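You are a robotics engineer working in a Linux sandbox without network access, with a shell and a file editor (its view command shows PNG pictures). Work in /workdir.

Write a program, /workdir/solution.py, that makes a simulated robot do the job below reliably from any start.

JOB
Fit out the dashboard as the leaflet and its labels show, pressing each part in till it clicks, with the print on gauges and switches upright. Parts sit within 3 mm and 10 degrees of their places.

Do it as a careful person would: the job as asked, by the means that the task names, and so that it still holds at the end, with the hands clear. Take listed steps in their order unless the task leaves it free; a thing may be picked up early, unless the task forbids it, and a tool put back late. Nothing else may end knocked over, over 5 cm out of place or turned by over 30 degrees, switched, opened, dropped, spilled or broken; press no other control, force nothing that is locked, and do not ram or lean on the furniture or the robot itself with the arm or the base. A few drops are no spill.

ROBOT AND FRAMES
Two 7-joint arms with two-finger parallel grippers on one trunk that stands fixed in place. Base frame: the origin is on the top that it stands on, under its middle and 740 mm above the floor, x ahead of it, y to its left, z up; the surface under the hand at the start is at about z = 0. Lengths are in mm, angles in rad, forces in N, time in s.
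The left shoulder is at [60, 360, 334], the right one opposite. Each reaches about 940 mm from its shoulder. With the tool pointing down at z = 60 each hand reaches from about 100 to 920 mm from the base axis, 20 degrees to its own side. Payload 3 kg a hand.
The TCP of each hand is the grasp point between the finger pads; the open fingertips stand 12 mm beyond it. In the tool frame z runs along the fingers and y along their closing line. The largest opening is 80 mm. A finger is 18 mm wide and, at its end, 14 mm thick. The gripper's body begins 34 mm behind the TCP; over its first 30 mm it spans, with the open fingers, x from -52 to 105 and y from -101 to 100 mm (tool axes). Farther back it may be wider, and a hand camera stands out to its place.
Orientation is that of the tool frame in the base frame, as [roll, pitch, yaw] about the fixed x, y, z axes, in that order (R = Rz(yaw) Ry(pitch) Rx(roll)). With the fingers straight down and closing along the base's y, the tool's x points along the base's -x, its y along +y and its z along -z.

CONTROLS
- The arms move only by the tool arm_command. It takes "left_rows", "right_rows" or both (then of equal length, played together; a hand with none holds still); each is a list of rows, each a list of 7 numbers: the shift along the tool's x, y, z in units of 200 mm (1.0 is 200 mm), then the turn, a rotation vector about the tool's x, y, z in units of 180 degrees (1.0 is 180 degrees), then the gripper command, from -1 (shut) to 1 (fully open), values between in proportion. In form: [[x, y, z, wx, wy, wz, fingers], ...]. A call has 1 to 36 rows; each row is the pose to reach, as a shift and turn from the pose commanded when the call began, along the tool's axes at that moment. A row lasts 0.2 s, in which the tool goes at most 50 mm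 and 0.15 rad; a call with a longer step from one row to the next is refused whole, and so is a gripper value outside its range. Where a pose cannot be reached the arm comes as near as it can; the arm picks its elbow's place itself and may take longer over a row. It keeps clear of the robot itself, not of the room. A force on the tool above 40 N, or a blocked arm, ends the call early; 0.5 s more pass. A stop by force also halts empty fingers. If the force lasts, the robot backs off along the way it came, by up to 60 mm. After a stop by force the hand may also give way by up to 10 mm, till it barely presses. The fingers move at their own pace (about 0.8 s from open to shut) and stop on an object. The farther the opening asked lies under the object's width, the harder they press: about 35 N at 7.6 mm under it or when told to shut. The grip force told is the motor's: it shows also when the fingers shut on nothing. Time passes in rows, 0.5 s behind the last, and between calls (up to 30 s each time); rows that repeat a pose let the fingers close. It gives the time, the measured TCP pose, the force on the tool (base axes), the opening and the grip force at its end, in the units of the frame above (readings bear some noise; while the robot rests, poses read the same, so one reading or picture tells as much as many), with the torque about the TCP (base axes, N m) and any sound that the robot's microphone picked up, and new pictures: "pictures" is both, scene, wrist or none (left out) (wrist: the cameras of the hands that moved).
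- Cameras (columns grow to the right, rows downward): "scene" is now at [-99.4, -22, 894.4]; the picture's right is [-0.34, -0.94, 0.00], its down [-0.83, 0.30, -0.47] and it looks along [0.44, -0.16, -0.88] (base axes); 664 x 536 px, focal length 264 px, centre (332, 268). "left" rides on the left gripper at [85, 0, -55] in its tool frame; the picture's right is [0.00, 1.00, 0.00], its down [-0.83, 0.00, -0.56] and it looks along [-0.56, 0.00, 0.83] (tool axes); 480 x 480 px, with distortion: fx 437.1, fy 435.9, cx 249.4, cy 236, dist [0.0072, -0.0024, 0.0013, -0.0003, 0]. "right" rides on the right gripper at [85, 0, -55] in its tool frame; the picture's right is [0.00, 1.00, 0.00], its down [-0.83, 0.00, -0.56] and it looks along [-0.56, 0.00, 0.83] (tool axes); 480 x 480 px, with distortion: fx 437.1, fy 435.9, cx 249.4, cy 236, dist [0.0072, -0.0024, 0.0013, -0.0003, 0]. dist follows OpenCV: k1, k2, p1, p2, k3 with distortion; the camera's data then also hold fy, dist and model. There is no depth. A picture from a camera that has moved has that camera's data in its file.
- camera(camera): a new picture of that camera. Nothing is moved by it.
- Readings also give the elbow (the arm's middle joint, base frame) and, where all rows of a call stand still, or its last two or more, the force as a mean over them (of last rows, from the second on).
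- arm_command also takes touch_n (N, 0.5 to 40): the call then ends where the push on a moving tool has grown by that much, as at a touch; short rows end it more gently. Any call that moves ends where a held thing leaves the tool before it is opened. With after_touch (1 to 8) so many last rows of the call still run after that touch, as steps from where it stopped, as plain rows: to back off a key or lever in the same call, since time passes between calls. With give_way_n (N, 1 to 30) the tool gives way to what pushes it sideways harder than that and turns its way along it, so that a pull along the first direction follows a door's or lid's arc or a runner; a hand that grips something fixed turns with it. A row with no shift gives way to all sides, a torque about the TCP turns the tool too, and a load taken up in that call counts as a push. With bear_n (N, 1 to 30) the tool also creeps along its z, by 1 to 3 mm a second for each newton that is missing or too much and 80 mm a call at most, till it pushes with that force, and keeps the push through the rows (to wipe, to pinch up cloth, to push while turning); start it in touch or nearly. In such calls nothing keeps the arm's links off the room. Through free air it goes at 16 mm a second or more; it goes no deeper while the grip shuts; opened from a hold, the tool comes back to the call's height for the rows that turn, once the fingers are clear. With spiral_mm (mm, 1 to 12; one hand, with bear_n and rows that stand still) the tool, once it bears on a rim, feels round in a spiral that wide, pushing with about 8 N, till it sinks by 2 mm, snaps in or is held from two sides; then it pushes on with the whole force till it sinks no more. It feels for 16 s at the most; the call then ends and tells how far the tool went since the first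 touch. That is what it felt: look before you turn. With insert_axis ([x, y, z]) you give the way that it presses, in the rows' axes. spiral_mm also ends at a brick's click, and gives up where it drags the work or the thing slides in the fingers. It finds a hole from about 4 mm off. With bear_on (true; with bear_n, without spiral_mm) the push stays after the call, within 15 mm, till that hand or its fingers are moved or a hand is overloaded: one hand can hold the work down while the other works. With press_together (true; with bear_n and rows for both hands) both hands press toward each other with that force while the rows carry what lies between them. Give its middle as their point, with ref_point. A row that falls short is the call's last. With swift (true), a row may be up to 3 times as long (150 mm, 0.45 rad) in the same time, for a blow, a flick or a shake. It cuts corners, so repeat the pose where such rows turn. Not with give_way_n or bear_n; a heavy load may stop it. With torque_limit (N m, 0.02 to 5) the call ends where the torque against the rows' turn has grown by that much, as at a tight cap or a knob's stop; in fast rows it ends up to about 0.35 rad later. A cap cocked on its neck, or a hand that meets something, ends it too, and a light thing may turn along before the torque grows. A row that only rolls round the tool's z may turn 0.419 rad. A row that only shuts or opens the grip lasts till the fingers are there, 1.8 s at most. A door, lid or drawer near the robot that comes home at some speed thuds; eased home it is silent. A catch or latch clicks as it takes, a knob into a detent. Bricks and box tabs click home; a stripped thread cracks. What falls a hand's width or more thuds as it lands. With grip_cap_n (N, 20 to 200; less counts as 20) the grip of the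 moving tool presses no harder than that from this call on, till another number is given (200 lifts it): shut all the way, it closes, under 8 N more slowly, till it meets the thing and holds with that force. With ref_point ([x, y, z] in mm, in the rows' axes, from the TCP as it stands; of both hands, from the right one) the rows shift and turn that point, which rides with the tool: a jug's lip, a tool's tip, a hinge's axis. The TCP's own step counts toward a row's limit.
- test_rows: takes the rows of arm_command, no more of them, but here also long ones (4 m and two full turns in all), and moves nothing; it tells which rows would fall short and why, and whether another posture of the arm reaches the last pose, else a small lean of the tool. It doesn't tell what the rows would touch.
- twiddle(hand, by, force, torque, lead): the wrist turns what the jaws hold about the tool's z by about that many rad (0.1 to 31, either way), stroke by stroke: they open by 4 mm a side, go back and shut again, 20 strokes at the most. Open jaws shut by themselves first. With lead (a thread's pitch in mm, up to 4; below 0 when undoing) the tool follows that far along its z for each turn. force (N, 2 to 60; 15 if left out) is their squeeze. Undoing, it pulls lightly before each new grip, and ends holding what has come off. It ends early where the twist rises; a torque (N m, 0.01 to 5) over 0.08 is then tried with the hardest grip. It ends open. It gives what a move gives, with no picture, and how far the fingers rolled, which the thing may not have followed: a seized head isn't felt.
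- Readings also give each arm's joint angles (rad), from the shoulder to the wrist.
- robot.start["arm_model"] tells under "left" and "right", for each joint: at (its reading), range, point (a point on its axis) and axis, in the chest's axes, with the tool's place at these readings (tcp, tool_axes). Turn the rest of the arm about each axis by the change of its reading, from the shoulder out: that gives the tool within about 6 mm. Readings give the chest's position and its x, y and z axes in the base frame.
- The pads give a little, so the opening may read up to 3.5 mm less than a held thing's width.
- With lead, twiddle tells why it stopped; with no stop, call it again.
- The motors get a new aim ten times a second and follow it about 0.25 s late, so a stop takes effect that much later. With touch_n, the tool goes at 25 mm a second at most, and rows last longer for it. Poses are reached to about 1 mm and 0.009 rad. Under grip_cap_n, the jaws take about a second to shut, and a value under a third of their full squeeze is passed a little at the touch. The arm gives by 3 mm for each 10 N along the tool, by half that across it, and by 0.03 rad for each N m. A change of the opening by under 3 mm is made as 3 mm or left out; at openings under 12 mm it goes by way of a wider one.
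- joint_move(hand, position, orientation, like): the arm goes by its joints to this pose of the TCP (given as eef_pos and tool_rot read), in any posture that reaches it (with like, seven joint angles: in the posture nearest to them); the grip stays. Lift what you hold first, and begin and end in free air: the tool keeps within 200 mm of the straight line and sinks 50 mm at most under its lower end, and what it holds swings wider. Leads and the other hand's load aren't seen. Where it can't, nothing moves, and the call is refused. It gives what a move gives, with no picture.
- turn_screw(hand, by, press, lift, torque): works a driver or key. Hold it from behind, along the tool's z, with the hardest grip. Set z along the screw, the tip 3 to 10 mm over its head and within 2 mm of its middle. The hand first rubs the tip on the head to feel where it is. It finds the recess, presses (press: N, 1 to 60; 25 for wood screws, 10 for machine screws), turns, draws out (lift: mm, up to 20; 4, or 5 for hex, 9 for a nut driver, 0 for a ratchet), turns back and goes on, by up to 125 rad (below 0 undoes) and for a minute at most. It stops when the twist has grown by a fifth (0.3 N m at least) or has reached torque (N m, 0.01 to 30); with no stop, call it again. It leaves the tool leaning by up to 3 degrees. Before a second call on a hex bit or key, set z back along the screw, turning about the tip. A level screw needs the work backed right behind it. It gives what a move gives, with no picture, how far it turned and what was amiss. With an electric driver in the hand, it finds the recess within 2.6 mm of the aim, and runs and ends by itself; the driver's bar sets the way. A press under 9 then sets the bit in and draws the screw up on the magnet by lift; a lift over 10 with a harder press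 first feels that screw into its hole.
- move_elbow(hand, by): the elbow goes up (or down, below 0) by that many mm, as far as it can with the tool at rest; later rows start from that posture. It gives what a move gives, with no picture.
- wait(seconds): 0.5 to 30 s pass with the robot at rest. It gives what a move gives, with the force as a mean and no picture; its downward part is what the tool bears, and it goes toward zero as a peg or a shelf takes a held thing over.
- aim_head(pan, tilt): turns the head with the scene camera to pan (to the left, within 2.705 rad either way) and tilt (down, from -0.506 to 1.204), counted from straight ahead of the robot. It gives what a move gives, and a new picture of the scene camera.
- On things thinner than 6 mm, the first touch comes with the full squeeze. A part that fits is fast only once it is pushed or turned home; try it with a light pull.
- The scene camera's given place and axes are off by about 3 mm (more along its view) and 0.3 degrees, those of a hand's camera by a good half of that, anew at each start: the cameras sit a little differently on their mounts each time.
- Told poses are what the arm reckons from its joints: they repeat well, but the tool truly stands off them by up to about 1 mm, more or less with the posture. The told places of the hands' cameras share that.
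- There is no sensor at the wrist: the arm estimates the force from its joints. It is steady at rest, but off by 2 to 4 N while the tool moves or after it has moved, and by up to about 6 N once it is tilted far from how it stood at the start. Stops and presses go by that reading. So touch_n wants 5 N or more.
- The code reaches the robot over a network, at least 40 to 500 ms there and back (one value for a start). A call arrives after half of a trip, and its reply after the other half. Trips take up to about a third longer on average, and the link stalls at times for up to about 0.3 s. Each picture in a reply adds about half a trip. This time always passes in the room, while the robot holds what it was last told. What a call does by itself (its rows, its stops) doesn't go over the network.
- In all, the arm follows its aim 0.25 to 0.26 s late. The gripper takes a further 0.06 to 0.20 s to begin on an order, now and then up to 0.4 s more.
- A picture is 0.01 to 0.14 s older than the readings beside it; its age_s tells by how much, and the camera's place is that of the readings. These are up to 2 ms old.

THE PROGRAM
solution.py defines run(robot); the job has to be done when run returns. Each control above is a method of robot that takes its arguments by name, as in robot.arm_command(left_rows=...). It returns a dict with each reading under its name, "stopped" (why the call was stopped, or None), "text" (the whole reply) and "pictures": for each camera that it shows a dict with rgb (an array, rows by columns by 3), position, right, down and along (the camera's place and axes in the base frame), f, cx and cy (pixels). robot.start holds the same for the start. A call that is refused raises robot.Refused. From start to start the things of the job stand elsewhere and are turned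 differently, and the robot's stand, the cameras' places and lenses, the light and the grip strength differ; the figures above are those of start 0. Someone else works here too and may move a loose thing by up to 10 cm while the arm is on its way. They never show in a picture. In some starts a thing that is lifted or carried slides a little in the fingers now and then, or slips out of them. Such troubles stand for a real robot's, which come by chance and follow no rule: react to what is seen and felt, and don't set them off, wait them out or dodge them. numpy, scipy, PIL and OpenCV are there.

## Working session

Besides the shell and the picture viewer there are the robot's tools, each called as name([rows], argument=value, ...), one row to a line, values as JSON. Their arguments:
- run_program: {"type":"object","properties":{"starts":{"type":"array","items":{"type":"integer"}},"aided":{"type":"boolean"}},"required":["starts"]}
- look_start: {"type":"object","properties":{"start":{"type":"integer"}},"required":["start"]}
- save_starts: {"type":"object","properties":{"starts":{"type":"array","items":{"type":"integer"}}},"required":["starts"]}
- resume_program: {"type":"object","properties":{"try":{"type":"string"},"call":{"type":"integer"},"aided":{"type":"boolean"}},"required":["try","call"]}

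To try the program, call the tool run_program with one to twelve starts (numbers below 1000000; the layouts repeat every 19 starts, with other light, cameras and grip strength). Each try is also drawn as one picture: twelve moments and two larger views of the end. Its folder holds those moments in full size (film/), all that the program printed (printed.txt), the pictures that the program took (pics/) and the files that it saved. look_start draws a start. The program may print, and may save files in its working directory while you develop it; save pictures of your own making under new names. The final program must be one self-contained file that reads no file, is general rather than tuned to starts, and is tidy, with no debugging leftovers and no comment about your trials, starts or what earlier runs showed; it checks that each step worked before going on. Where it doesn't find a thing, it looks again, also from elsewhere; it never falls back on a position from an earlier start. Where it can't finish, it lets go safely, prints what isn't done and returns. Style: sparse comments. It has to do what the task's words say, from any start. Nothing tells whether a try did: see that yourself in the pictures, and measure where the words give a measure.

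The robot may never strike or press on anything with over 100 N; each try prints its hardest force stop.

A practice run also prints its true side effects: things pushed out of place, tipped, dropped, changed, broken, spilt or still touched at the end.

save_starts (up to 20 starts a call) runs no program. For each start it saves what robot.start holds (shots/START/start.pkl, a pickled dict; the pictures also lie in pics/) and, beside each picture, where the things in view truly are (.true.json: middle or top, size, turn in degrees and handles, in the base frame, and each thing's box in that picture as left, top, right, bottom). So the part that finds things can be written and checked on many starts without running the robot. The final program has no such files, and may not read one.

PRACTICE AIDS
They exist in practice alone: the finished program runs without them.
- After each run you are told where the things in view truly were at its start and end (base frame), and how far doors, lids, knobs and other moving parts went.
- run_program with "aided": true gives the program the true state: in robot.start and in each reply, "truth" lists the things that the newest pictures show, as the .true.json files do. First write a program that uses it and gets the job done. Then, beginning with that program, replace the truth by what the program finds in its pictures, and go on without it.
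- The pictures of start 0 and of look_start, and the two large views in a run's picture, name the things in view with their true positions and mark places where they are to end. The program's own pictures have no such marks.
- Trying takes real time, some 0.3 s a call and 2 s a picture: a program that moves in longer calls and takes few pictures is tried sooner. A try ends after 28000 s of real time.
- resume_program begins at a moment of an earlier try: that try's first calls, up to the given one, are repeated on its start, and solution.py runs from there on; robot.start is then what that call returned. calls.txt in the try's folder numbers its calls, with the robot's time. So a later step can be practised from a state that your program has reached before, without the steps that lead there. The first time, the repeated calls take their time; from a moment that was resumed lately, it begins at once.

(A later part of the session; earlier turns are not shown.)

```bash
cd /workdir && sed -n 1,420p solution.py
```

```text
"""Fits out the dashboard: gauges, switches, fuses, fuse cover, outlet, stop button and cap.

Lengths are in mm, angles in rad. A pose is a 4 x 4 matrix in the base frame. The frame of a part
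has its origin in the middle of its foot, z up and y toward the top of its print.
"""
import copy
import itertools
from dataclasses import dataclass

import cv2
import numpy as np
from scipy.optimize import linear_sum_assignment
from scipy.spatial import ConvexHull
from scipy.spatial.transform import Rotation
from scipy.stats import theilslopes

HANDS = ("left", "right")
OTHER = {"left": "right", "right": "left"}
UP = np.array([0.0, 0.0, 1.0])
inv = np.linalg.inv
norm = np.linalg.norm


class Trouble(Exception):
    """A step did not work."""


class Slip(Exception):
    """The held part has left the hand."""


# ---------------------------------------------------------------- poses

def pose(position=(0, 0, 0), turn=(0, 0, 0)):
    T = np.eye(4)
    T[:3, :3] = Rotation.from_rotvec(turn).as_matrix()
    T[:3, 3] = position
    return T


def flat(x, y, z=0.0, yaw=0.0):
    return pose((x, y, z), (0, 0, yaw))


def raised(T, height):
    return flat(0, 0, height) @ T


def carry(T, points):
    return np.asarray(points, float) @ T[:3, :3].T + T[:3, 3]


def carry_balls(T, balls):
    return np.column_stack([carry(T, balls[:, :3]), balls[:, 3]])


def yaw_of(T):
    return np.arctan2(T[1, 0], T[0, 0])


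def turn_of(T):
    return Rotation.from_matrix(T[:3, :3]).as_rotvec()


def upright(T):
    return T[2, 2] > 0.72


def wrap(angle):
    return (angle + np.pi) % (2 * np.pi) - np.pi


def tool_down(position, heading, lean=0.0):
    """Tool pose whose camera looks toward heading; a lean above 0 steepens its view."""
    return flat(*position, heading) @ pose(turn=(0, np.pi + lean, 0))


# ---------------------------------------------------------------- arm model

def spin(axis, angles):
    K = np.cross(np.eye(3), axis)
    angles = np.asarray(angles)[..., None, None]
    return np.eye(3) + np.sin(angles) * K + (1 - np.cos(angles)) * (K @ K)


def angle_about(axis, a, b):
    return np.arctan2(np.cross(a, b) @ axis, np.sum(a * b, -1) - (a @ axis) * (b @ axis))


def two_turns(first, second, a, b, sign):
    """Angles about two square axes with spin(first) @ spin(second) @ a = b; nan where none."""
    s, t = b @ first, a @ second
    rest = np.sum(b * b, -1) - s * s - t * t
    out = sign * np.sqrt(np.where(rest >= 0, rest, np.nan))
    mid = s[:, None] * first + t[:, None] * second + out[:, None] * np.cross(first, second)
    return angle_about(first, mid, b), angle_about(second, a, mid)


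def turned(R, v):
    return (R @ v[..., None])[..., 0]


PALM_BALLS = ([(0, y, -66, 33) for y in (-68, -34, 0, 34, 68)]
              + [(85, 0, -62, 28), (55, 0, -85, 24), (-33, 0, -58, 23)])
WRIST_BALLS = [(0, 0, -125, 45), (0, 0, -170, 45), (0, 0, -215, 48), (0, 0, -258, 44)]
MAST_BALLS = np.array([(0, 0, 20, 52), (0, 0, 62, 38)]
                      + [(x, y, 95, 14) for x in range(-100, 61, 20) for y in (-14, 14)]
                      + [(18 - 0.19 * z, 0, z, 36) for z in range(140, 900, 45)], float)


def gaps(centres, radii, balls):
    """Least distance from each set of balls to other balls."""
    square = (np.sum(centres ** 2, -1)[..., None] + np.sum(balls[..., None, :, :3] ** 2, -1)
              - 2 * centres @ balls[..., :3].swapaxes(-1, -2))
    return (np.sqrt(abs(square)) - radii[:, None] - balls[..., None, :, 3]).min((-1, -2))


class Arm:
    """Kinematics of one arm, and its shape as balls."""

    def __init__(self, model, chest):
        self.at = np.array(model["at"])
        self.low, self.high = np.array(model["range"]).T
        self.axis = np.array(model["axis"])
        self.axis /= norm(self.axis, axis=1, keepdims=True)
        self.point = np.array(model["point"]) + chest
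        self.tool = pose(np.array(model["tcp"]) + chest,
                         Rotation.from_matrix(np.array(model["tool_axes"]).T).as_rotvec())
        a, p = self.axis, self.point
        self.shoulder, elbow, wrist = p[1], p[3], p[4]
        back = a[4] * np.sign(a[4] @ (elbow - wrist))
        side = np.sign(a[0][2])
        balls = [(0, (*p[0][:2], z), r) for z, r in ((20, 80), (80, 72), (140, 60), (200, 60))]
        balls += [(0, p[0] * (1, 1, 0) + (-80, 0, 50), 75)]
        balls += [(1, p[1] + s * a[1], 62) for s in (-65, 0, 65)]
        balls += [(1, p[1] - 70 * UP - 35 * side * a[1], 60)]
        balls += [(2, p[1] + s * (p[2] - p[1]), 62) for s in (0.3, 0.5, 0.7, 0.9)]
        balls += [(3, elbow + s * a[3], 60) for s in (-55, 0, 55)]
        balls += [(4, wrist + s * back, 60) for s in (340, 280, 225)]
        balls += [(5, wrist + s * back + 78 * side * a[5], r) for s, r in ((190, 38), (140, 34), (90, 34))]
        balls += [(5, wrist + 75 * side * a[5], 52), (6, wrist, 52)]
        balls += [(7, carry(self.tool, b[:3]), b[3]) for b in PALM_BALLS + WRIST_BALLS]
        self.link, self.centre, self.radius = (np.array(c) for c in zip(*balls))

    def links(self, Q):
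        R, t = [np.tile(np.eye(3), (len(Q), 1, 1))], [np.zeros((len(Q), 3))]
        for j in range(7):
            S = spin(self.axis[j], Q[:, j] - self.at[j])
            t.append(t[-1] + turned(R[-1], self.point[j] - S @ self.point[j]))
            R.append(R[-1] @ S)
        return np.stack(R, 1), np.stack(t, 1)

    def shape(self, Q):
        """Ball centres and tool poses of these postures."""
        R, t = self.links(np.atleast_2d(Q))
        T = np.tile(np.eye(4), (len(R), 1, 1))
        T[:, :3, :3], T[:, :3, 3] = R[:, 7], t[:, 7]
        return turned(R[:, self.link], self.centre) + t[:, self.link], T @ self.tool

    def heights(self, Q):
        return self.shape(Q)[1][:, 2, 3]

    def balls(self, q):
        return np.column_stack([self.shape(q)[0][0], self.radius])

    def own_room(self, centres):
        """Room to spare between the arm and itself or the camera mast."""
        link, radius = self.link, self.radius
        balls = np.concatenate([centres, np.tile(radius[:, None], (len(centres), 1, 1))], 2)
        palm = np.flatnonzero(link == 7)[:len(PALM_BALLS)]
        pairs = ((link >= 5, link <= 1, 32), (link == 7, link == 2, 28), (palm, np.isin(link, (4, 5)), 5))
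        found = [gaps(centres[:, a], radius[a], balls[:, b]) - margin for a, b, margin in pairs]
        return np.min(found + [gaps(centres[:, link > 1], radius[link > 1], MAST_BALLS) - 3], 0)

    def postures(self, T):
        """The postures that reach a tool pose, swept over the last joint."""
        a, p, shoulder = self.axis, self.point, self.shoulder
        last = np.tile(np.arange(self.low[6], self.high[6], 0.03) - self.at[6], 4)
        wrist_side, shoulder_side = np.repeat([[1, 1, -1, -1], [1, -1, 1, -1]], len(last) // 4, 1)
        G = T @ inv(self.tool)
        undo = spin(a[6], -last)
        R6 = G[:3, :3] @ undo
        reach = shoulder - carry(G, p[6] + undo @ (p[4] - p[6]))
        upper, fore = (v - (v @ a[3]) * a[3] for v in (shoulder - p[3], p[4] - p[3]))
        cos = (upper @ upper + fore @ fore - np.sum(reach ** 2, 1)) / (2 * norm(upper) * norm(fore))
        elbow = angle_about(a[3], fore, upper) - np.arccos(np.where(abs(cos) <= 1, cos, np.nan))
        seen = spin(a[3], -elbow) @ (shoulder - p[3]) + p[3] - p[4]
        fifth, sixth = two_turns(a[4], a[5], turned(R6.swapaxes(1, 2), reach), seen, wrist_side)
        R3 = R6 @ spin(a[5], -sixth) @ spin(a[4], -fifth) @ spin(a[3], -elbow)
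        first, second = two_turns(a[0], a[1], np.tile(a[2], (len(last), 1)), R3 @ a[2], shoulder_side)
        rest = spin(a[1], -second) @ spin(a[0], -first) @ R3
        third = angle_about(a[2], a[3], rest @ a[3])
        Q = np.column_stack([first, second, third, elbow, fifth, sixth, last]) + self.at
        Q = self.low + (Q - self.low) % (2 * np.pi)
        return Q[(Q <= self.high).all(1)]

    def slack(self, Q):
        return np.minimum(Q - self.low, self.high - Q).min(-1)


# ---------------------------------------------------------------- obstacles and motion

def box(T, size, centre=(0, 0, 0)):
    return inv(T @ pose(centre)), np.array(size) / 2


def box_gaps(centres, radii, boxes):
    """Least distance from each set of balls to the boxes."""
    least = np.full(centres.shape[:-2], np.inf)
    for back, half in boxes:
        d = abs(carry(back, centres)) - half
        d = norm(np.maximum(d, 0), axis=-1) + np.minimum(d.max(-1), 0)
        least = np.minimum(least, (d - radii).min(-1))
    return least


def finger_balls(opening):
    one = np.array([(x, 7, z, 7) for x in (-3, 3) for z in (5, -4)] + [(0, 12, -15, 10), (0, 17, -27, 11)], float)
    one[:, 1] += opening / 2
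    return np.vstack([one, one * (1, -1, 1, 1)])


def tool_balls(opening):
    """The fingers and the underside of the hand, more finely than the arm's balls."""
    under = ([(x, y, -46, 12) for x in (-14, 14) for y in range(-90, 91, 20)]
             + [(x, y, -50, 12) for x in (-40, 76, 94) for y in (-10, 10)])
    return np.vstack([finger_balls(opening), under])


REAR_BALLS = np.array([(0, y, -70, 33) for y in (-68, -34, 0, 34, 68)]
                      + [(-30, 0, -65, 23), (0, 0, -105, 52), (0, 0, -150, 48)], float)


def shortened(way, direct):
    """Leaves out the stops within each run that may be taken directly."""
    if len(way) < 3:
        return way
    reached = next(k for k in range(len(way) - 1, 0, -1) if k == 1 or direct(way[:k + 1]))
    return way[:1] + shortened(way[reached:], direct)


class Body:
    """The robot: its readings, and moves that keep clear of the room."""

    def __init__(self, robot):
        self.robot = robot
        self.readings = dict(robot.start)
        chest = np.array(self.readings["chest position"])
        self.arm = {h: Arm(self.readings["arm_model"][h], chest) for h in HANDS}
        self.opening = {h: self.readings[h + "_opening"] for h in HANDS}
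        self.load = {h: [] for h in HANDS}
        self.bumps = {h: [] for h in HANDS}
        self.resting, self.clicks, self.pops = {}, 0, 0
        self.walls, self.tall, self.low = [], [], []
        self.random = np.random.default_rng(0)

    def call(self, name, **arguments):
        reply = getattr(self.robot, name)(**arguments)
        self.readings.update(reply)
        heard = " ".join(line for line in reply["text"].splitlines() if line.startswith("heard"))
        self.clicks += "snap" in heard or "click" in heard
        self.pops += "pop" in heard
        stopped = reply.get("stopped") or ""
        for hand in HANDS:
            if self.load[hand] and ("left the tool" in stopped or self.width(hand) < 2):
                self.load[hand] = []
                raise Slip()
        return stopped

    def tool(self, hand):
        turn = Rotation.from_euler("xyz", self.readings[hand + "_tool_rot"]).as_rotvec()
        return pose(self.readings[hand + "_eef_pos"], turn)

    def joints(self, hand):
        return np.array(self.readings[hand + "_joint angles"])

    def width(self, hand):
        return self.readings[hand + "_opening"]

    def balls(self, hand):
        return self.arm[hand].balls(self.joints(hand))

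    def rows(self, hand, target, step):
        change = inv(self.tool(hand)) @ target
        shift, turn = change[:3, 3], turn_of(change)
        count = min(int(max(norm(shift) / step, norm(turn) / 0.1)) + 1, 33)
        fingers = float(np.clip(self.opening[hand] / 40 - 1, -1, 1))
        return [[*(shift * k / count / 200).tolist(), *(turn * k / count / np.pi).tolist(), fingers]
                for k in range(1, count + 1)]

    def slide(self, hand, target, step=25.0, **options):
        """A short straight move; gives why it stopped, if it did."""
        for _ in range(2):
            stopped = self.call("arm_command", **{hand + "_rows": self.rows(hand, target, step)}, **options)
            if stopped or options or norm((self.tool(hand) - target)[:3, 3]) < 3:
                break
        return stopped

    def stay(self, hand, count=1, **options):
        rows = self.rows(hand, self.tool(hand), 1.0) * count
        return self.call("arm_command", **{hand + "_rows": rows}, **options)

    def grip(self, hand, opening):
        self.opening[hand] = opening
        self.stay(hand, 2)

    def push(self, hand, force, **options):
        """Bears straight down; tells whether something clicked."""
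        clicks = self.clicks
        self.stay(hand, 3, bear_n=force, insert_axis=(-self.tool(hand)[2, :3]).tolist(), **options)
        return self.clicks > clicks

    def room(self, hand, Q, other, moving=False):
        """Room to spare at these postures; a moving arm keeps well above the low things too."""
        arm = self.arm[hand]
        centres, T = arm.shape(Q)
        free, radius = centres[:, arm.link > 1], arm.radius[arm.link > 1]
        found = [arm.own_room(centres), gaps(free, radius, other) - 33,
                 box_gaps(free, radius, self.walls) - 50, box_gaps(free, radius, self.tall) - 10 - 12 * moving,
                 (free[..., 2] - radius).min(1) - 8]
        if moving:
            tips = np.vstack([finger_balls(self.opening[hand])[[0, 6]] + (0, 0, 0, 8), *self.load[hand]])
            ends = tips[:, :3] @ T[:, :3, :3].swapaxes(1, 2) + T[:, None, :3, 3]
            found += [box_gaps(np.hstack([free, ends]), np.append(radius, tips[:, 3]), self.tall + self.low) - 15,
                      gaps(ends, tips[:, 3], np.vstack([other, self.fixed_balls(hand)])) - 22,
                      gaps(ends, tips[:, 3], MAST_BALLS) - 5, -300 * T[:, 2, 2] - 60, 620 - T[:, 2, 3]]
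            found += [200 * (norm(Q - bump, axis=1) - 0.3) for bump in self.bumps[hand]]
        return np.min(found, 0)

    def fixed_balls(self, hand):
        """What stays in place of an arm however it turns."""
        arm = self.arm[hand]
        return np.vstack([self.balls(hand)[arm.link == 0], (*arm.shoulder, 62)])

    def reach(self, hand, poses):
        """Cost and postures of the best way to run through nearby tool poses; None if there is none."""
        arm, other = self.arm[hand], self.fixed_balls(OTHER[hand])
        ways, cost = None, 0
        for T in reversed(poses):
            Q = arm.postures(T)
            Q = Q[(arm.slack(Q) > 0.08) & (Q[:, 3] > 0.62)]
            if ways is not None and len(Q):
                step = norm(ways[0][:, None] - Q, axis=2)
                Q, cost = Q[step.argmin(1)], cost + np.where(step.min(1) < 0.9, 0, np.inf)
            if not len(Q):
                return None
            spare = self.room(hand, Q, other)
            strain = (0.5 * Q[:, 2] ** 2 + 0.5 * Q[:, 4] ** 2 + 2 * np.exp(-arm.slack(Q) / 0.15)
                      + 2 * np.exp((0.62 - Q[:, 3]) / 0.2) + 2 * np.exp(-abs(spare) / 12))
            cost = cost + np.where(spare > 0, strain / len(poses), np.inf)
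            keep = np.isfinite(cost)
            if not keep.any():
                return None
            ways, cost = [W[keep] for W in [Q] + (ways or [])], cost[keep]
        best = cost.argmin()
        return cost[best], np.array([W[best] for W in ways])

    def route(self, hand, goal):
        """Postures from here to the goal with free straight runs of the joints between them."""
        arm, start, other = self.arm[hand], self.joints(hand), self.balls(OTHER[hand])
        if self.room(hand, goal, other)[0] < -5:
            raise Trouble(f"no room for the {hand} arm")
        tight = np.minimum(self.room(hand, np.array([start, goal]), other, True) - 4, 0)

        def free(a, b):
            Q = np.linspace(a, b, int(norm(b - a) / 0.04) + 2)
            away = np.array([norm(Q - start, axis=1), norm(Q - goal, axis=1)])
            allowed = (tight[:, None] * np.clip(1.5 - away / 0.5, 0, 1)).min(0)
            return (self.room(hand, Q, other, True) >= allowed).all()

        def low(run):
            line = np.linspace(run[0], run[-1], 11)
            return arm.heights(line).max() < arm.heights(run).max() + 15 and free(run[0], run[-1])

        if not self.load[hand]:
            return self.detour(hand, start, goal, free)[1:]
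        way = self.levelled(hand, [start, goal], lambda *_: True)
        if not all(map(free, way, way[1:])):
            way = self.levelled(hand, self.detour(hand, start, goal, free), free)
        return shortened(way, low)[1:]

    def detour(self, hand, start, goal, free):
        """The straight run if it is free; else grows ways from both ends till they meet."""
        if free(start, goal):
            return [start, goal]
        arm, trees = self.arm[hand], [[[start]], [[goal]]]
        for attempt in range(1500):
            mine, theirs = trees[attempt % 2], trees[1 - attempt % 2]
            aim = start + self.random.random() * (goal - start) + self.random.normal(0, 0.25 + attempt / 600, 7)
            aim = np.clip(aim, arm.low + 0.08, arm.high - 0.08)
            near = min(mine, key=lambda way: norm(way[-1] - aim))
            aim = near[-1] + (aim - near[-1]) * min(1, 0.8 / norm(aim - near[-1]))
            if not free(near[-1], aim):
                continue
            mine.append(near + [aim])
            facing = min(theirs, key=lambda way: norm(way[-1] - aim))
            if free(aim, facing[-1]):
                way = (mine[-1] + facing[::-1])[::-1 if attempt % 2 else 1]
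                return shortened(way, lambda run: free(run[0], run[-1]))
        raise Trouble(f"no free way for the {hand} arm")

    def levelled(self, hand, way, free):
        """Bends a way, as far as it stays free, so that a load is carried just above the height of its ends."""
        arm = self.arm[hand]
        level = arm.heights([way[0], way[-1]]).max() + 12
        runs = [np.linspace(a, b, int(norm(b - a) / 0.35) + 2, False) for a, b in zip(way, way[1:])]
        way = [*np.vstack(runs), way[-1]]
        for k in 20 * list(range(1, len(way) - 1)):
            T = arm.shape(way[k])[1][0]
            if abs(level - T[2, 3]) > 3:
                Q = arm.postures(raised(T, np.clip(level - T[2, 3], -20, 20)))
                for q in sorted(Q[arm.slack(Q) > 0.08], key=lambda q: norm(q - way[k]))[:1]:
                    if norm(q - way[k]) < 0.3 and free(way[k - 1], q) and free(q, way[k + 1]):
                        way[k] = q
        return way

    def swing(self, hand, goal, first):
        """Runs the joints to a posture, in pieces that keep the tool's way straight; tells if they got there."""
        arm, start = self.arm[hand], self.joints(hand)
        poses = arm.shape(np.linspace(start, goal, 11))[1]
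```

```bash
cd /workdir && sed -n 420,930p solution.py
```

```text
        poses = arm.shape(np.linspace(start, goal, 11))[1]
        path = poses[:, :3, 3]
        bow = norm(path - np.linspace(path[0], path[-1], 11), axis=1).max()
        if bow > 90 or path[:, 2].min() < min(path[0, 2], path[-1, 2]) - 25:
            return self.swing(hand, (start + goal) / 2, first) and self.swing(hand, goal, first)
        turn = Rotation.from_matrix(poses[-1, :3, :3]).as_euler("xyz")
        try:
            stopped = self.call("joint_move", hand=hand, position=path[-1].tolist(),
                                orientation=turn.tolist(), like=goal.tolist())
        except self.robot.Refused:
            other = self.joints(OTHER[hand])
            if first:
                self.make_way(OTHER[hand], np.vstack([arm.balls(start), arm.balls(goal)]), 200)
            if norm(self.joints(OTHER[hand]) - other) < 0.05:
                any(self.slide(hand, T, 30) for T in poses[2:7:2])
            return False
        if stopped:
            ahead = goal - self.joints(hand)
            self.bumps[hand].append(self.joints(hand) + 0.3 * ahead / max(norm(ahead), 0.3))
            raise Trouble(f"the {hand} arm met something")
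        return norm(self.joints(hand) - goal) < 0.8

    def travel(self, hand, goal, first=True):
        """Takes an arm to a posture; the other gives way if this one comes first."""
        target = self.arm[hand].shape(goal)[1][0]
        for attempt in range(6):
            off = inv(self.tool(hand)) @ target
            if norm(off[:3, 3]) < 4 and norm(turn_of(off)) < 0.03 and norm(self.joints(hand) - goal) < 1 + attempt / 2:
                return
            all(self.swing(hand, q, first) for q in self.route(hand, goal))
        raise Trouble(f"the {hand} arm does not get there")

    def rests(self, hand):
        """Postures in free air ahead of the shoulders, with the tool about down."""
        arm = self.arm[hand]
        Q = self.random.uniform((-2, -0.9, -1, 1.0, -0.6, -0.4, -2), (2, 0.7, 1, 2.9, 0.6, 0.4, 2), (6000, 7))
        Q[:, 5] += np.pi - Q[:, 1] - Q[:, 3]
        x, _, z = arm.shape(Q)[1][:, :3, 3].T
        Q = Q[(arm.slack(Q) > 0.15) & (x > 100) & (z > 200)]
        return Q[self.room(hand, Q, self.fixed_balls(OTHER[hand]), True) > 8][:500]

    def make_way(self, hand, balls, margin=70.0):
        """Folds an arm away from the given balls, unless it is as well where it is."""
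        arm, here = self.arm[hand], self.joints(hand)
        if hand not in self.resting:
            self.resting[hand] = self.rests(hand)
        Q = self.resting[hand]
        Q = np.vstack([here, Q[self.room(hand, Q, self.balls(OTHER[hand]), True) > 5]])
        centres = arm.shape(Q)[0]
        gap = np.array([gaps(centres[:, arm.link == k], arm.radius[arm.link == k], balls) for k in range(1, 8)])
        crowding = norm(np.maximum(margin - gap, 0), axis=0) + 10 * np.maximum(40 - gap.min(0), 0)
        cost = crowding + 6 * norm(Q - here, axis=1)
        for k in cost.argsort()[:3]:
            try:
                return self.travel(hand, Q[k], False)
            except Trouble:
                continue

    def approach(self, hand, postures):
        """Clears the other arm from these postures and from the way there, and goes to the first of them."""
        arm, other = self.arm[hand], OTHER[hand]
        passing = np.linspace(self.joints(hand), postures[0], 5)[1:-1]
        there, between = (np.vstack([arm.balls(q)[arm.link > 1] for q in Q]) for Q in (postures, passing))
        balls = np.vstack([there, between * (1, 1, 1, 0.3)])
        if gaps(balls[:, :3], balls[:, 3], self.balls(other)[arm.link > 0]) < 55:
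            self.make_way(other, balls)
        if gaps(there[:, :3], there[:, 3], self.balls(other)[arm.link > 0]) < 40:
            self.make_way(hand, self.balls(other)[arm.link > 1], 200)
            self.make_way(other, there)
        self.travel(hand, postures[0])


# ---------------------------------------------------------------- shapes

COLOURS = dict(bench=(110, 128, 110), black=(36, 36, 35), hollow=(18, 18, 18), dark=(56, 56, 56),
               slate=(90, 96, 100), grey=(132, 134, 135), steel=(150, 151, 143), glass=(106, 122, 114),
               white=(230, 230, 220), paper=(190, 188, 175), red=(190, 52, 46), orange=(225, 120, 45),
               yellow=(210, 180, 45), green=(50, 135, 70), blue=(55, 95, 175), purple=(115, 60, 140),
               tan=(190, 155, 100), wood=(145, 110, 70))


def tone(rgb):
    """Lightness and two tints, all 0 for the bench."""
    level = np.log((np.asarray(rgb, np.float32) + 20) / np.add(COLOURS["bench"], 20, dtype=np.float32))
    return level @ np.array([[1 / 6, 1, 0], [1 / 6, -1, -1], [1 / 6, 0, 1]], np.float32)


def circle(radius, x=0.0, y=0.0):
    angles = np.arange(32) * np.pi / 16
    return np.column_stack([x + radius * np.cos(angles), y + radius * np.sin(angles)])


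def oblong(width, length, x=0.0, y=0.0, yaw=0.0):
    corners = np.array([(-1, -1, 0), (1, -1, 0), (1, 1, 0), (-1, 1, 0)]) * (width / 2, length / 2, 0)
    return carry(flat(x, y, 0, yaw), corners)[:, :2]


class Solid:
    """A convex prism, or a hole of that form; its top may have another outline and a slope."""

    def __init__(self, outline, low, high, colour, top=None, slope=0.0, hole=False):
        top = outline if top is None else top
        self.foot = np.column_stack([outline, np.full(len(outline), low)])
        self.head = np.column_stack([top, high + slope * top[:, 1]])
        along = np.roll(self.foot, -1, 0) - self.foot
        self.normal = np.vstack([np.cross(along, self.head - self.foot), -UP, (0, -slope, 1)])
        self.normal /= norm(self.normal, axis=1, keepdims=True)
        self.offset = np.sum(self.normal * np.vstack([self.foot, self.foot[0], self.head[0]]), 1)
        self.colours = [colour] * len(outline) + ["hollow" if hole else colour, colour]
        self.corners = np.vstack([self.foot, self.head])
        self.middle = self.corners.mean(0)
        self.radius = norm(self.corners - self.middle, axis=1).max()
        self.hole = hole

    def placed(self, T):
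        new = copy.copy(self)
        new.foot, new.head = carry(T, self.foot), carry(T, self.head)
        new.corners, new.middle = carry(T, self.corners), carry(T, self.middle)
        new.normal = self.normal @ T[:3, :3].T
        new.offset = self.offset + new.normal @ T[:3, 3]
        return new

    def edges(self, spacing):
        """Points on the edges, each with its direction and its two faces."""
        n = len(self.foot)
        for k in range(n):
            after = (k + 1) % n
            for a, b, faces in ((self.foot[k], self.foot[after], (k, n)),
                                (self.head[k], self.head[after], (k, n if self.hole else n + 1)),
                                (self.foot[after], self.head[after], (k, after))):
                count = round(norm(b - a) / spacing + 0.25)
                for share in (np.arange(count) + 0.5) / max(count, 1):
                    yield a + share * (b - a), (b - a) / norm(b - a), faces

    def gap(self, points):
        outside = points @ self.normal.T - self.offset
        side, end = outside[:, :-2].max(1), outside[:, -2:].max(1)
        return np.where((side > 0) & (end > 0), np.hypot(side, end), np.maximum(side, end))

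    def meet(self, origin, rays):
        """Depth and face at which rays of unit length meet it."""
        slant = rays @ self.normal.T
        depth = (self.offset - self.normal @ origin) / np.where(slant == 0, 1e-9, slant)
        enter, leave = np.where(slant < 0, depth, -np.inf), np.where(slant < 0, np.inf, depth)
        near, face = enter.max(1), enter.argmax(1)
        met = (near < leave.min(1)) & (near > 0)
        if self.hole:
            met, face = met & (face == len(self.normal) - 1), leave.argmin(1)
        return np.where(met, near, np.inf), face


class Shape:
    """Coloured solids in one frame."""

    def __init__(self, solids, spacing=2.5):
        self.solids = solids
        self.first = np.cumsum([0] + [len(s.normal) for s in solids])
        self.tones = tone([COLOURS[c] for s in solids for c in s.colours])
        self.normals = np.vstack([-s.normal if s.hole else s.normal for s in solids])
        self.corners = np.vstack([s.corners for s in solids if not s.hole])
        low, high = self.corners.min(0), self.corners.max(0)
        self.middle, self.size = (low + high) / 2, high - low
        self.radius = norm(self.corners - self.middle, axis=1).max()
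        out = norm(self.corners[:, :2], axis=1)
        self.waist = self.corners[out > out.max() - 0.1].mean(0)
        edges = [(point, way, np.add(faces, first)) for s, first in zip(solids, self.first)
                 for point, way, faces in s.edges(spacing)]
        self.points, self.ways, self.sides = (np.array(c) for c in zip(*edges))

    def grounded(self, T):
        return raised(T, -carry(T, self.corners)[:, 2].min())

    def lying(self, down):
        """Its pose on a level surface, with about this direction of its own pointing down."""
        planes = ConvexHull(self.corners).equations
        planes = planes[planes[:, :3] @ down > 0.9 * norm(down)]
        normal = planes[(planes @ (*self.middle, 1)).argmax(), :3]
        return self.grounded(pose(turn=Rotation.align_vectors([-UP], [normal])[0].as_rotvec()))


def joined(things, spacing=2.5):
    return Shape([solid.placed(T) for shape, T in things for solid in shape.solids], spacing)


def render(things, origin, rays):
    """What rays meet among (shape, pose) pairs: the thing's number or -1, the face and the tone."""
    depth, tones = np.full(len(rays), np.inf), np.zeros((len(rays), 3), np.float32)
    which, face = np.full(len(rays), -1), np.zeros(len(rays), int)
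    for number, (shape, T) in enumerate(things):
        start, ways = carry(inv(T), origin), rays @ T[:3, :3]
        shaded = shape.tones + np.outer(0.25 * (shape.normals @ T[2, :3] - 1), (1, 0, 0))
        for solid, first in zip(shape.solids, shape.first):
            to = solid.middle - start
            near = np.flatnonzero(to @ to - (ways @ to) ** 2 < solid.radius ** 2)
            if len(near):
                far, met = solid.meet(start, ways[near])
                front = far < depth[near]
                near, met = near[front], met[front] + first
                depth[near], which[near], face[near], tones[near] = far[front], number, met, shaded[met]
    return which, face, tones


def clearance(balls, things):
    """Least distance from the balls to the (shape, pose) pairs."""
    least = np.inf
    for shape, T in things:
        centres = carry(inv(T), balls[:, :3])
        if (norm(centres - shape.middle, axis=1) - balls[:, 3]).min() < shape.radius + 30:
            least = min(least, *((s.gap(centres) - balls[:, 3]).min() for s in shape.solids if not s.hole))
    return least


def finger_outlines(opening):
    """Corners of convex pieces that cover the fingers, in the tool frame."""
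    tip = [(x, y, z) for x in (-9.5, 9.5) for y, z in ((0, -13), (0, 12.5), (16, 12.5), (20, -13))]
    root = [(x, y, z) for x in (-12, 12) for y, z in ((4, -10), (20, -10), (4, -40), (70, -40))]
    return [(np.array(piece) + (0, opening / 2, 0)) * (1, side, 1) for piece in (tip, root) for side in (-1, 1)]


def gauge(colour):
    return Shape([Solid(circle(25.7), 0, 31, "steel"), Solid(circle(29), 31, 37.5, "glass"),
                  Solid(circle(29), 37.5, 39.8, "steel", circle(27)), Solid(circle(25.2), 39.8, 40, colour)])


def switch(colour):
    return Shape([Solid(oblong(19.4, 35.4), 0, 22.5, "black"), Solid(oblong(24.4, 47), 22.5, 25.3, "black"),
                  Solid(oblong(22.3, 42.3), 25.3, 34.4, colour, slope=0.1),
                  Solid(oblong(12.5, 5.5, 0, 12.1), 34.4, 34.5, "black", slope=0.1)])


def fuse(colour):
    return Shape([Solid(oblong(5.2, 0.8, x), 0, 6.3, "steel") for x in (-4.65, 4.65)]
                 + [Solid(oblong(17.3, 3.6), 6.3, 16.8, colour), Solid(oblong(19, 5), 16.8, 18.7, colour)], 1.2)


def label(colour, width, length):
    return Shape([Solid(oblong(width, length), 0.4, 0.5, colour)])


SWITCH_COLOURS = dict(NAV="green", ANCHOR="white", BILGE="blue", HORN="red", DECK="yellow", PUMP="orange")
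FUSE_COLOURS = {"5 A": "tan", "3 A": "purple", "10 A": "red", "15 A": "blue", "20 A": "yellow", "30 A": "green"}
COLUMNS = -120 + 39.0 * np.arange(6)
PANEL_TOP = 46.0
PANEL = Shape(
    [Solid(oblong(300, 216), -5, 0, "slate"), Solid(oblong(300, 216), -PANEL_TOP, -5, "wood"),
     Solid(oblong(224, 18, -22.5, -78), 0, 9, "dark")]
    + [Solid(circle(r, u, v), -5, 0.01, "slate", hole=True)
       for u, v, r in ((-100, 66, 26.1), (-27, 66, 26.1), (46, 66, 26.1), (115, 68, 14.15), (121, -8, 11.25))]
    + [Solid(oblong(21.6, 37.3, u, -8), -5, 0.01, "slate", hole=True) for u in COLUMNS]
    + [Solid(oblong(15.9, 3.4, u, -78), 2, 9.01, "black", hole=True) for u in COLUMNS], 4)
STAND = Shape([Solid(oblong(222, 44), 0, 3.2, "black"), Solid(oblong(222, 44), 3.2, 15.7, "wood")])
STAND_SLOTS = [flat(x, 0, 9.4) for x in range(-90, 91, 36)]
SLOTS = Shape([Solid(oblong(15.9, 3.4, slot[0, 3]), 15.7, 15.8, "hollow") for slot in STAND_SLOTS])
LEAFLET = Shape([Solid(oblong(420, 4), 0, 265, "white", oblong(420, 4, 0, 135))], 8)
COVER = Shape([Solid(oblong(231, 25), 0, 25.8, "glass")]
              + [Solid(oblong(30, 25, x), 25.8, 26, "red") for x in (-100.5, 100.5)])
OUTLET = Shape([Solid(circle(13.1), 0, 5.4, "glass"), Solid(circle(13.3), 5.4, 35.6, "black"),
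                Solid(circle(17.9), 35.6, 43.6, "black"), Solid(circle(10.4), 20, 43.61, "hollow", hole=True)])
STOP = Shape([Solid(circle(10.7), 0, 26, "black"), Solid(circle(15.4), 26, 33.9, "yellow"),
              Solid(circle(12), 33.9, 40.9, "red"), Solid(circle(12), 40.9, 44, "red", circle(8))])
CAP = Shape([Solid(circle(9), 0, 8, "grey"), Solid(circle(16), 8, 15.8, "grey"),
             Solid(circle(16), 15.8, 17.2, "grey", circle(15))])
PADS = Shape([Solid((np.array(piece) * (side, 1))[::side], 92, 92.01, "black") for side in (1, -1) for piece in (
    [(52.1, 34.0), (41.0, 35.1), (36.8, 29.1), (36.3, 27.4), (37.2, 25.8), (47.0, 25.6)],
    [(52.1, 34.0), (50.8, 42.2), (38.1, 40.4), (35.9, 38.5), (35.2, 36.1), (34.8, 32.9), (35.4, 30.2), (36.8, 29.1)],
    [(50.8, 42.2), (47.5, 48.5), (39.3, 48.5), (37.4, 42.6), (38.1, 40.0)])], 0.8)  # open, in their camera's frame
NEEDLE = flat(0, -5.7, 40.4, 2.54)


# ---------------------------------------------------------------- pictures

SHADOW = 0.22  # a step in lightness at an outline that shade alone can undo


def bench_colour(rgb):
    """The colour of the green bench in a picture, as a list that is empty where little of it shows."""
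    pixels = rgb[::3, ::3].reshape(-1, 3).astype(float)
    green = np.log(pixels + 1) @ (-0.5, 1, -0.5)
    bench = (green > 0.09) & (green < 0.28) & (pixels[:, 1] > 50)
    return [np.median(pixels[bench], 0)] if bench.mean() > 0.08 else []


class Picture:
    """A picture with its camera, and the fitting of shapes to it."""

    def __init__(self, data, bench):
        self.origin = np.array(data["position"], float)
        self.axes = Rotation.from_matrix([data["right"], data["down"], data["along"]]).as_matrix()
        self.focal = np.array([data["f"], data.get("fy", data["f"])])
        self.centre = np.array([data["cx"], data["cy"]])
        self.lens = np.array(data.get("dist", np.zeros(5)), float)
        self.tones = tone(cv2.GaussianBlur((data["rgb"] / bench * COLOURS["bench"]).astype(np.float32), (0, 0), 0.6))
        self.clear = np.ones(data["rgb"].shape[:2], np.uint8)
        self.clear[[0, 1, -2, -1]] = self.clear[:, [0, 1, -2, -1]] = 0

    def without(self, things):
        """What is left of the picture once these things are taken off it."""
        y, x = np.indices(self.clear.shape)
        seen = np.dstack([(np.dstack([x, y]) - self.centre) / self.focal, np.ones_like(x)])
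        drawn = render(things, self.origin, self.rays(self.origin + seen @ self.axes))[2]
        new = copy.copy(self)
        new.tones = self.tones - cv2.GaussianBlur(drawn.reshape(self.tones.shape), (0, 0), 0.9)
        return new

    def hide(self, corners):
        cv2.fillConvexPoly(self.clear, cv2.convexHull(self.project(corners).astype(np.int32)), 0)

    def hide_balls(self, balls):
        for ball in balls[(balls[:, :3] - self.origin) @ self.axes[2] > 1.5 * balls[:, 3]]:
            across = np.linalg.svd(self.rays(ball[:3]))[2][1:]
            self.hide(ball[:3] + circle(ball[3]) @ across)

    def misplacement(self):
        """How far a hand's camera sits from its told place, by the open pads; a list that is empty where unsure."""
        camera = pose(self.origin, Rotation.from_matrix(self.axes.T).as_rotvec())
        T, found = self.fit(PADS, camera, np.array([2, 2, 2.5, 0, 0, 0.003]), frame=camera)
        return [-(inv(camera) @ T)[:3, 3]] if found > 0.6 else []

    def project(self, points):
        seen = (points - self.origin) @ self.axes.T
        x, y = (np.clip(seen[..., k] / np.maximum(seen[..., 2], 1), -2, 2) for k in (0, 1))
        k1, k2, p1, p2, k3 = self.lens
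        square = x * x + y * y
        gain = 1 + square * (k1 + square * (k2 + square * k3)) + 2 * (p1 * y + p2 * x)
        return np.stack([x * gain + p2 * square, y * gain + p1 * square], -1) * self.focal + self.centre

    def rays(self, points):
        rays = points.reshape(-1, 3) - self.origin
        return rays / norm(rays, axis=1, keepdims=True)

    def sample(self, pixels):
        return cv2.remap(self.tones, pixels.astype(np.float32), None, cv2.INTER_LINEAR, borderMode=cv2.BORDER_REPLICATE)

    def shows(self, points):
        pixels = np.clip(np.rint(self.project(points)), 0, np.array(self.clear.shape[::-1]) - 1).astype(int)
        return self.clear[pixels[..., 1], pixels[..., 0]] > 0

    def colours(self, patches, names):
        """Shares out the named colours among patches of points, each to the one it suits best."""
        seen = np.array([np.median(self.sample(self.project(patch)[None])[0], 0) for patch in patches])
        pure = tone([COLOURS[name] for name in names])
        faded = [pure + glare * (tone(COLOURS["white"]) - pure) * (0, 1, 1) for glare in (0, 0.15, 0.3, 0.45)]
        cost = norm((seen[:, None, None] - faded) * (0.7, 1, 1), axis=3).min(1)
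        return {names[k]: patch for patch, k in zip(*linear_sum_assignment(cost ** 2))}

    def needle(self, T):
        """The pose of a gauge, turned so that its red needle lies as in the picture; None if that is hidden."""
        yaws = np.radians(np.arange(360))
        points = carry(T, carry(NEEDLE, np.outer(np.arange(5, 21), (1, 0, 0))) @ spin(UP, yaws).swapaxes(1, 2))
        red = self.sample(self.project(points))[..., 1]
        red = np.clip((red - np.median(red, 0)) * self.shows(points), 0, 0.6).mean(1)
        peak = np.maximum(red - 0.6 * red.max(), 0)
        return self.trued(T @ flat(0, 0, 0, np.angle(peak @ np.exp(1j * yaws)))) if red.max() > 0.08 else None

    def trued(self, T):
        """Turns a nearly right pose of a gauge by the direction of its needle, if enough of that shows."""
        along, across = np.meshgrid(np.arange(3, 21, 0.5), np.arange(-5, 5.1, 0.25), indexing="ij")
        points = carry(T @ NEEDLE, np.dstack([along, across, 0 * along]))
        red = self.sample(self.project(points))[..., 1]
        red = (red - np.median(red, 1, keepdims=True)) * self.shows(points[:, 8:-8]).all(1, keepdims=True)
        weight = np.maximum(red - np.maximum(0.5 * red.max(1, keepdims=True), 0.05), 0)
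        seen = weight.any(1)
        if seen.sum() < 16:
            return T
        slope = theilslopes(np.average(across[seen], 1, weight[seen]), along[seen, 0])[0]
        return T @ flat(0, 0, 0, np.arctan(slope))

    def stem_up(self, T):
        """Whether a cap that seems upright shows its stem instead, as a light disc in a shaded ring."""
        rings = carry(T, [np.column_stack([circle(r), np.full(32, CAP.size[2])]) for r in (3, 6, 10.5, 12)])
        disc, ring = np.split(self.sample(self.project(rings))[..., 0], 2)
        return np.median(disc) - np.percentile(ring, 35) > 0.055

    def level(self, centre, cells, step):
        """A level grid round a point, and the picture's tones on it with the shade on the bench evened out."""
        ticks = step * np.arange(-cells, cells + 1)
        grid = np.stack(np.meshgrid(ticks, ticks, [0]), -1)[:, :, 0] + centre
        tones, shown = self.sample(self.project(grid)), self.shows(grid)
        bare = (shown & (norm(tones[..., 1:], axis=2) < 0.07) & (abs(tones[..., 0]) < 0.3)).astype(np.float32)
        shade, weight = (cv2.GaussianBlur(a, (0, 0), 15 / step) for a in (tones[..., 0] * bare, bare))
        tones[..., 0] -= shade / (weight + 0.02)
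        return grid, tones * shown[..., None], shown.astype(np.float32)

    def likeness(self, shape, T, others):
        """How well a shape explains what the other things leave unexplained round it; 1 at best."""
        grid, tones, shown = self.level(carry(T, shape.middle), 45, shape.radius / 30)
        (which, _, drawn), (_, _, behind) = (render(things, self.origin, self.rays(grid))
                                             for things in ([(shape, T), *others], others))
        near = (shown * cv2.dilate((which == 0).reshape(shown.shape).astype(np.uint8), np.ones((9, 9)))).ravel() > 0
        a, b = (tones.reshape(-1, 3) - behind)[near], (drawn - behind)[near]
        return 2 * np.sum(a * b) / (np.sum(a * a) + np.sum(b * b) + 0.2)

    def match(self, shape, rest, centre, radius, yaws, ground):
        """Likeness (1 at best), yaw and place of the shape, lying as rest, for each cell within radius of centre."""
        corners = carry(rest, shape.corners)
        middle, top = carry(rest, shape.middle), corners[:, 2].max()
        centre = np.array([*centre[:2], top])
        breadth, pixel = np.sort(shape.size)[1], norm(centre - self.origin) / self.focal[0]
        step = max(breadth / 36, shape.radius / 60, pixel / 1.5, radius / 160)
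        margin, wide = int(max(5, breadth / 8) / step) + 1, int(radius / step)
        slant = min(norm((centre - self.origin)[:2]) / (self.origin[2] - top), 1.5)
        half = int((norm((corners - middle)[:, :2], axis=1).max() + slant * np.ptp(corners[:, 2])) / step) + margin
        grid, tones, shown = self.level(centre, half + wide, step)
        energy = np.sum(tones ** 2, -1)
        rays = self.rays(grid[wide:wide + 2 * half + 1, wide:wide + 2 * half + 1])
        brush = cv2.getStructuringElement(cv2.MORPH_ELLIPSE, (2 * margin + 1,) * 2)
        likeness = []
        for yaw in yaws:
            T = flat(*centre[:2], 0, yaw) @ flat(*-middle[:2]) @ rest
            which, _, sprite = render([(shape, T)], self.origin, rays)
            mask = cv2.dilate((which >= 0).reshape(2 * half + 1, -1).astype(np.float32), brush)
            sprite[which >= 0] -= tone(COLOURS[ground])
            sprite = cv2.GaussianBlur(sprite.reshape(*mask.shape, 3), (0, 0), 0.9)
            common, there, own = (cv2.matchTemplate(a, b, cv2.TM_CCORR) for a, b in (
                (tones, sprite), (energy, mask), (0.2 + 0.8 * shown, np.sum(sprite ** 2, -1))))
            likeness.append(2 * common / (there + own + 1e-3))
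        return np.max(likeness, 0), yaws[np.argmax(likeness, 0)], grid[half:-half, half:-half, :2]

    def search(self, shape, rest, centre, radius, yaws, allowed=None, count=3, ground="bench"):
        """The likeliest poses of a shape that lies as rest near centre, as (likeness, pose), best first."""
        likeness, _, places = self.match(shape, rest, centre, radius, yaws, ground)
        if allowed:
            likeness[~allowed(places)] = -1
        middle, found = carry(rest, shape.middle), []
        for _ in range(count):
            cell = np.unravel_index(likeness.argmax(), likeness.shape)
            if likeness[cell] < 0.25:
                break
            doubt = 8 + 0.05 * norm(places[cell] - centre[:2])
            near, yaw, place = self.match(shape, rest, places[cell], doubt, yaws, ground)
            best = np.unravel_index(near.argmax(), near.shape)
            found.append((near[best], flat(*place[best], 0, yaw[best]) @ flat(*-middle[:2]) @ rest))
            likeness[norm(places - places[cell], axis=2) < max(12, shape.radius / 3)] = -1
        return sorted(found, key=lambda pair: -pair[0])

    def edges(self, shape, T, others):
        """The shape's visible edge points, their pixels, the direction across and the change of tone there."""
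        points = carry(T, shape.points)
        keep = np.flatnonzero(self.shows(points))
        points, pixels = points[keep], self.project(points[keep])
        sight = self.rays(points)
        aside = np.cross(sight, shape.ways[keep] @ T[:3, :3].T)
        aside *= norm(points - self.origin, axis=1, keepdims=True) / (norm(aside, axis=1, keepdims=True) + 1e-9)
        across = self.project(points + 1e-3 * aside) - pixels
        across /= norm(across, axis=1, keepdims=True) + 1e-9
        things = [(shape, T), *others]
        own, inner, tones = False, True, []
        for side in (-1, 1):
            which, face, _ = render(things, self.origin, self.rays(points + side * 0.3 / self.focal[0] * aside))
            own = own | ((which == 0) & (face[:, None] == shape.sides[keep]).any(1))
            which, _, seen = render(things, self.origin, self.rays(points + side * 1.5 / self.focal[0] * aside))
            inner = inner & (which == 0)
            tones.append(seen)
        change = tones[1] - tones[0]
        change[:, 0] -= np.clip(change[:, 0], -SHADOW, SHADOW) * ~inner
        good = own & (norm(change, axis=1) > 0.12)
        return shape.points[keep][good], pixels[good], across[good], change[good]

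    def fit(self, shape, T, spread, others=(), frame=None):
        """Moves a shape till its edges lie on the picture's; gives the pose and the share of edges found.

        spread tells how unsure T is, as a shift and a turn in frame."""
        frame = flat(*carry(T, shape.middle)) if frame is None else frame

        def moved(d):
            return frame @ pose(*np.split(d * spread, 2)) @ inv(frame) @ T

        d, random, found = np.zeros(6), np.random.default_rng(0), 0.0
        for wide in (1.2, 0.4, 0.12, 0, 0):
            points, pixels, across, change = self.edges(shape, moved(d), others)
            if len(points) < 12:
                return T, 0.0
            slopes = np.column_stack([np.sum((self.project(carry(moved(d + e), points)) - pixels) * across, 1) / 0.01
                                      for e in 0.01 * np.eye(6)])
            sway = wide * np.median(norm(slopes, axis=1))
            reach = int(min(4 * sway, 90)) + 4
            steps = np.arange(-reach, reach + 1)
            contrast = norm(change, axis=1, keepdims=True)
            line = self.sample(pixels[:, None] + steps[:, None] * across[:, None])
            rise = np.sum(np.gradient(line, axis=1) * change[:, None], 2) / contrast ** 2
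            weight = np.minimum(contrast[:, 0], 0.4) / np.minimum(contrast, 0.4).sum()
            each = np.arange(len(points))
            if wide:
                merit = cv2.dilate(np.clip(5 * rise - 0.2, 0, 1), np.ones((1, 1 + 2 * int(sway / 6))))
                merit = cv2.GaussianBlur(merit, (0, 1), 0.6 + sway / 8)
                merit[:, [0, -1]] = 0
                trials = wide * random.normal(size=(3000, 6)) * random.uniform(0.2, 1.2, (3000, 1))
                hits = merit[each, np.clip(np.rint(trials @ slopes.T).astype(int) + reach, 0, 2 * reach)]
                d = d + trials[(hits @ weight - 0.004 * np.sum((d + trials) ** 2, 1)).argmax()]
                continue
            peak = (rise * np.exp(-steps ** 2 / 12))[:, 1:-1].argmax(1) + 1
            before, at, after = (rise[each, peak + k] for k in (-1, 0, 1))
            off = steps[peak] + np.clip((after - before) / np.maximum(4 * at - 2 * (before + after), 1e-6), -1, 1)
            weight, shift = weight * np.clip(10 * at - 0.3, 0, 1), np.zeros(6)
            for _ in range(6):
                trust = 40 * weight / (1 + (off - slopes @ shift) ** 2)
                shift = np.linalg.solve(slopes.T @ (trust[:, None] * slopes) + np.eye(6), slopes.T @ (trust * off) - d)
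            d, found = d + shift, weight @ (abs(off - slopes @ shift) < 1.5)
        return moved(d), found


# ---------------------------------------------------------------- the things on the bench

def turns(count, whole=2 * np.pi):
    return np.arange(count) * whole / count


@dataclass(eq=False)
class Kind:
    grips: list  # (heading of the hand, width between the pads, height of the fingertips over the foot)
    depth: float  # of the seated foot under the rim
```

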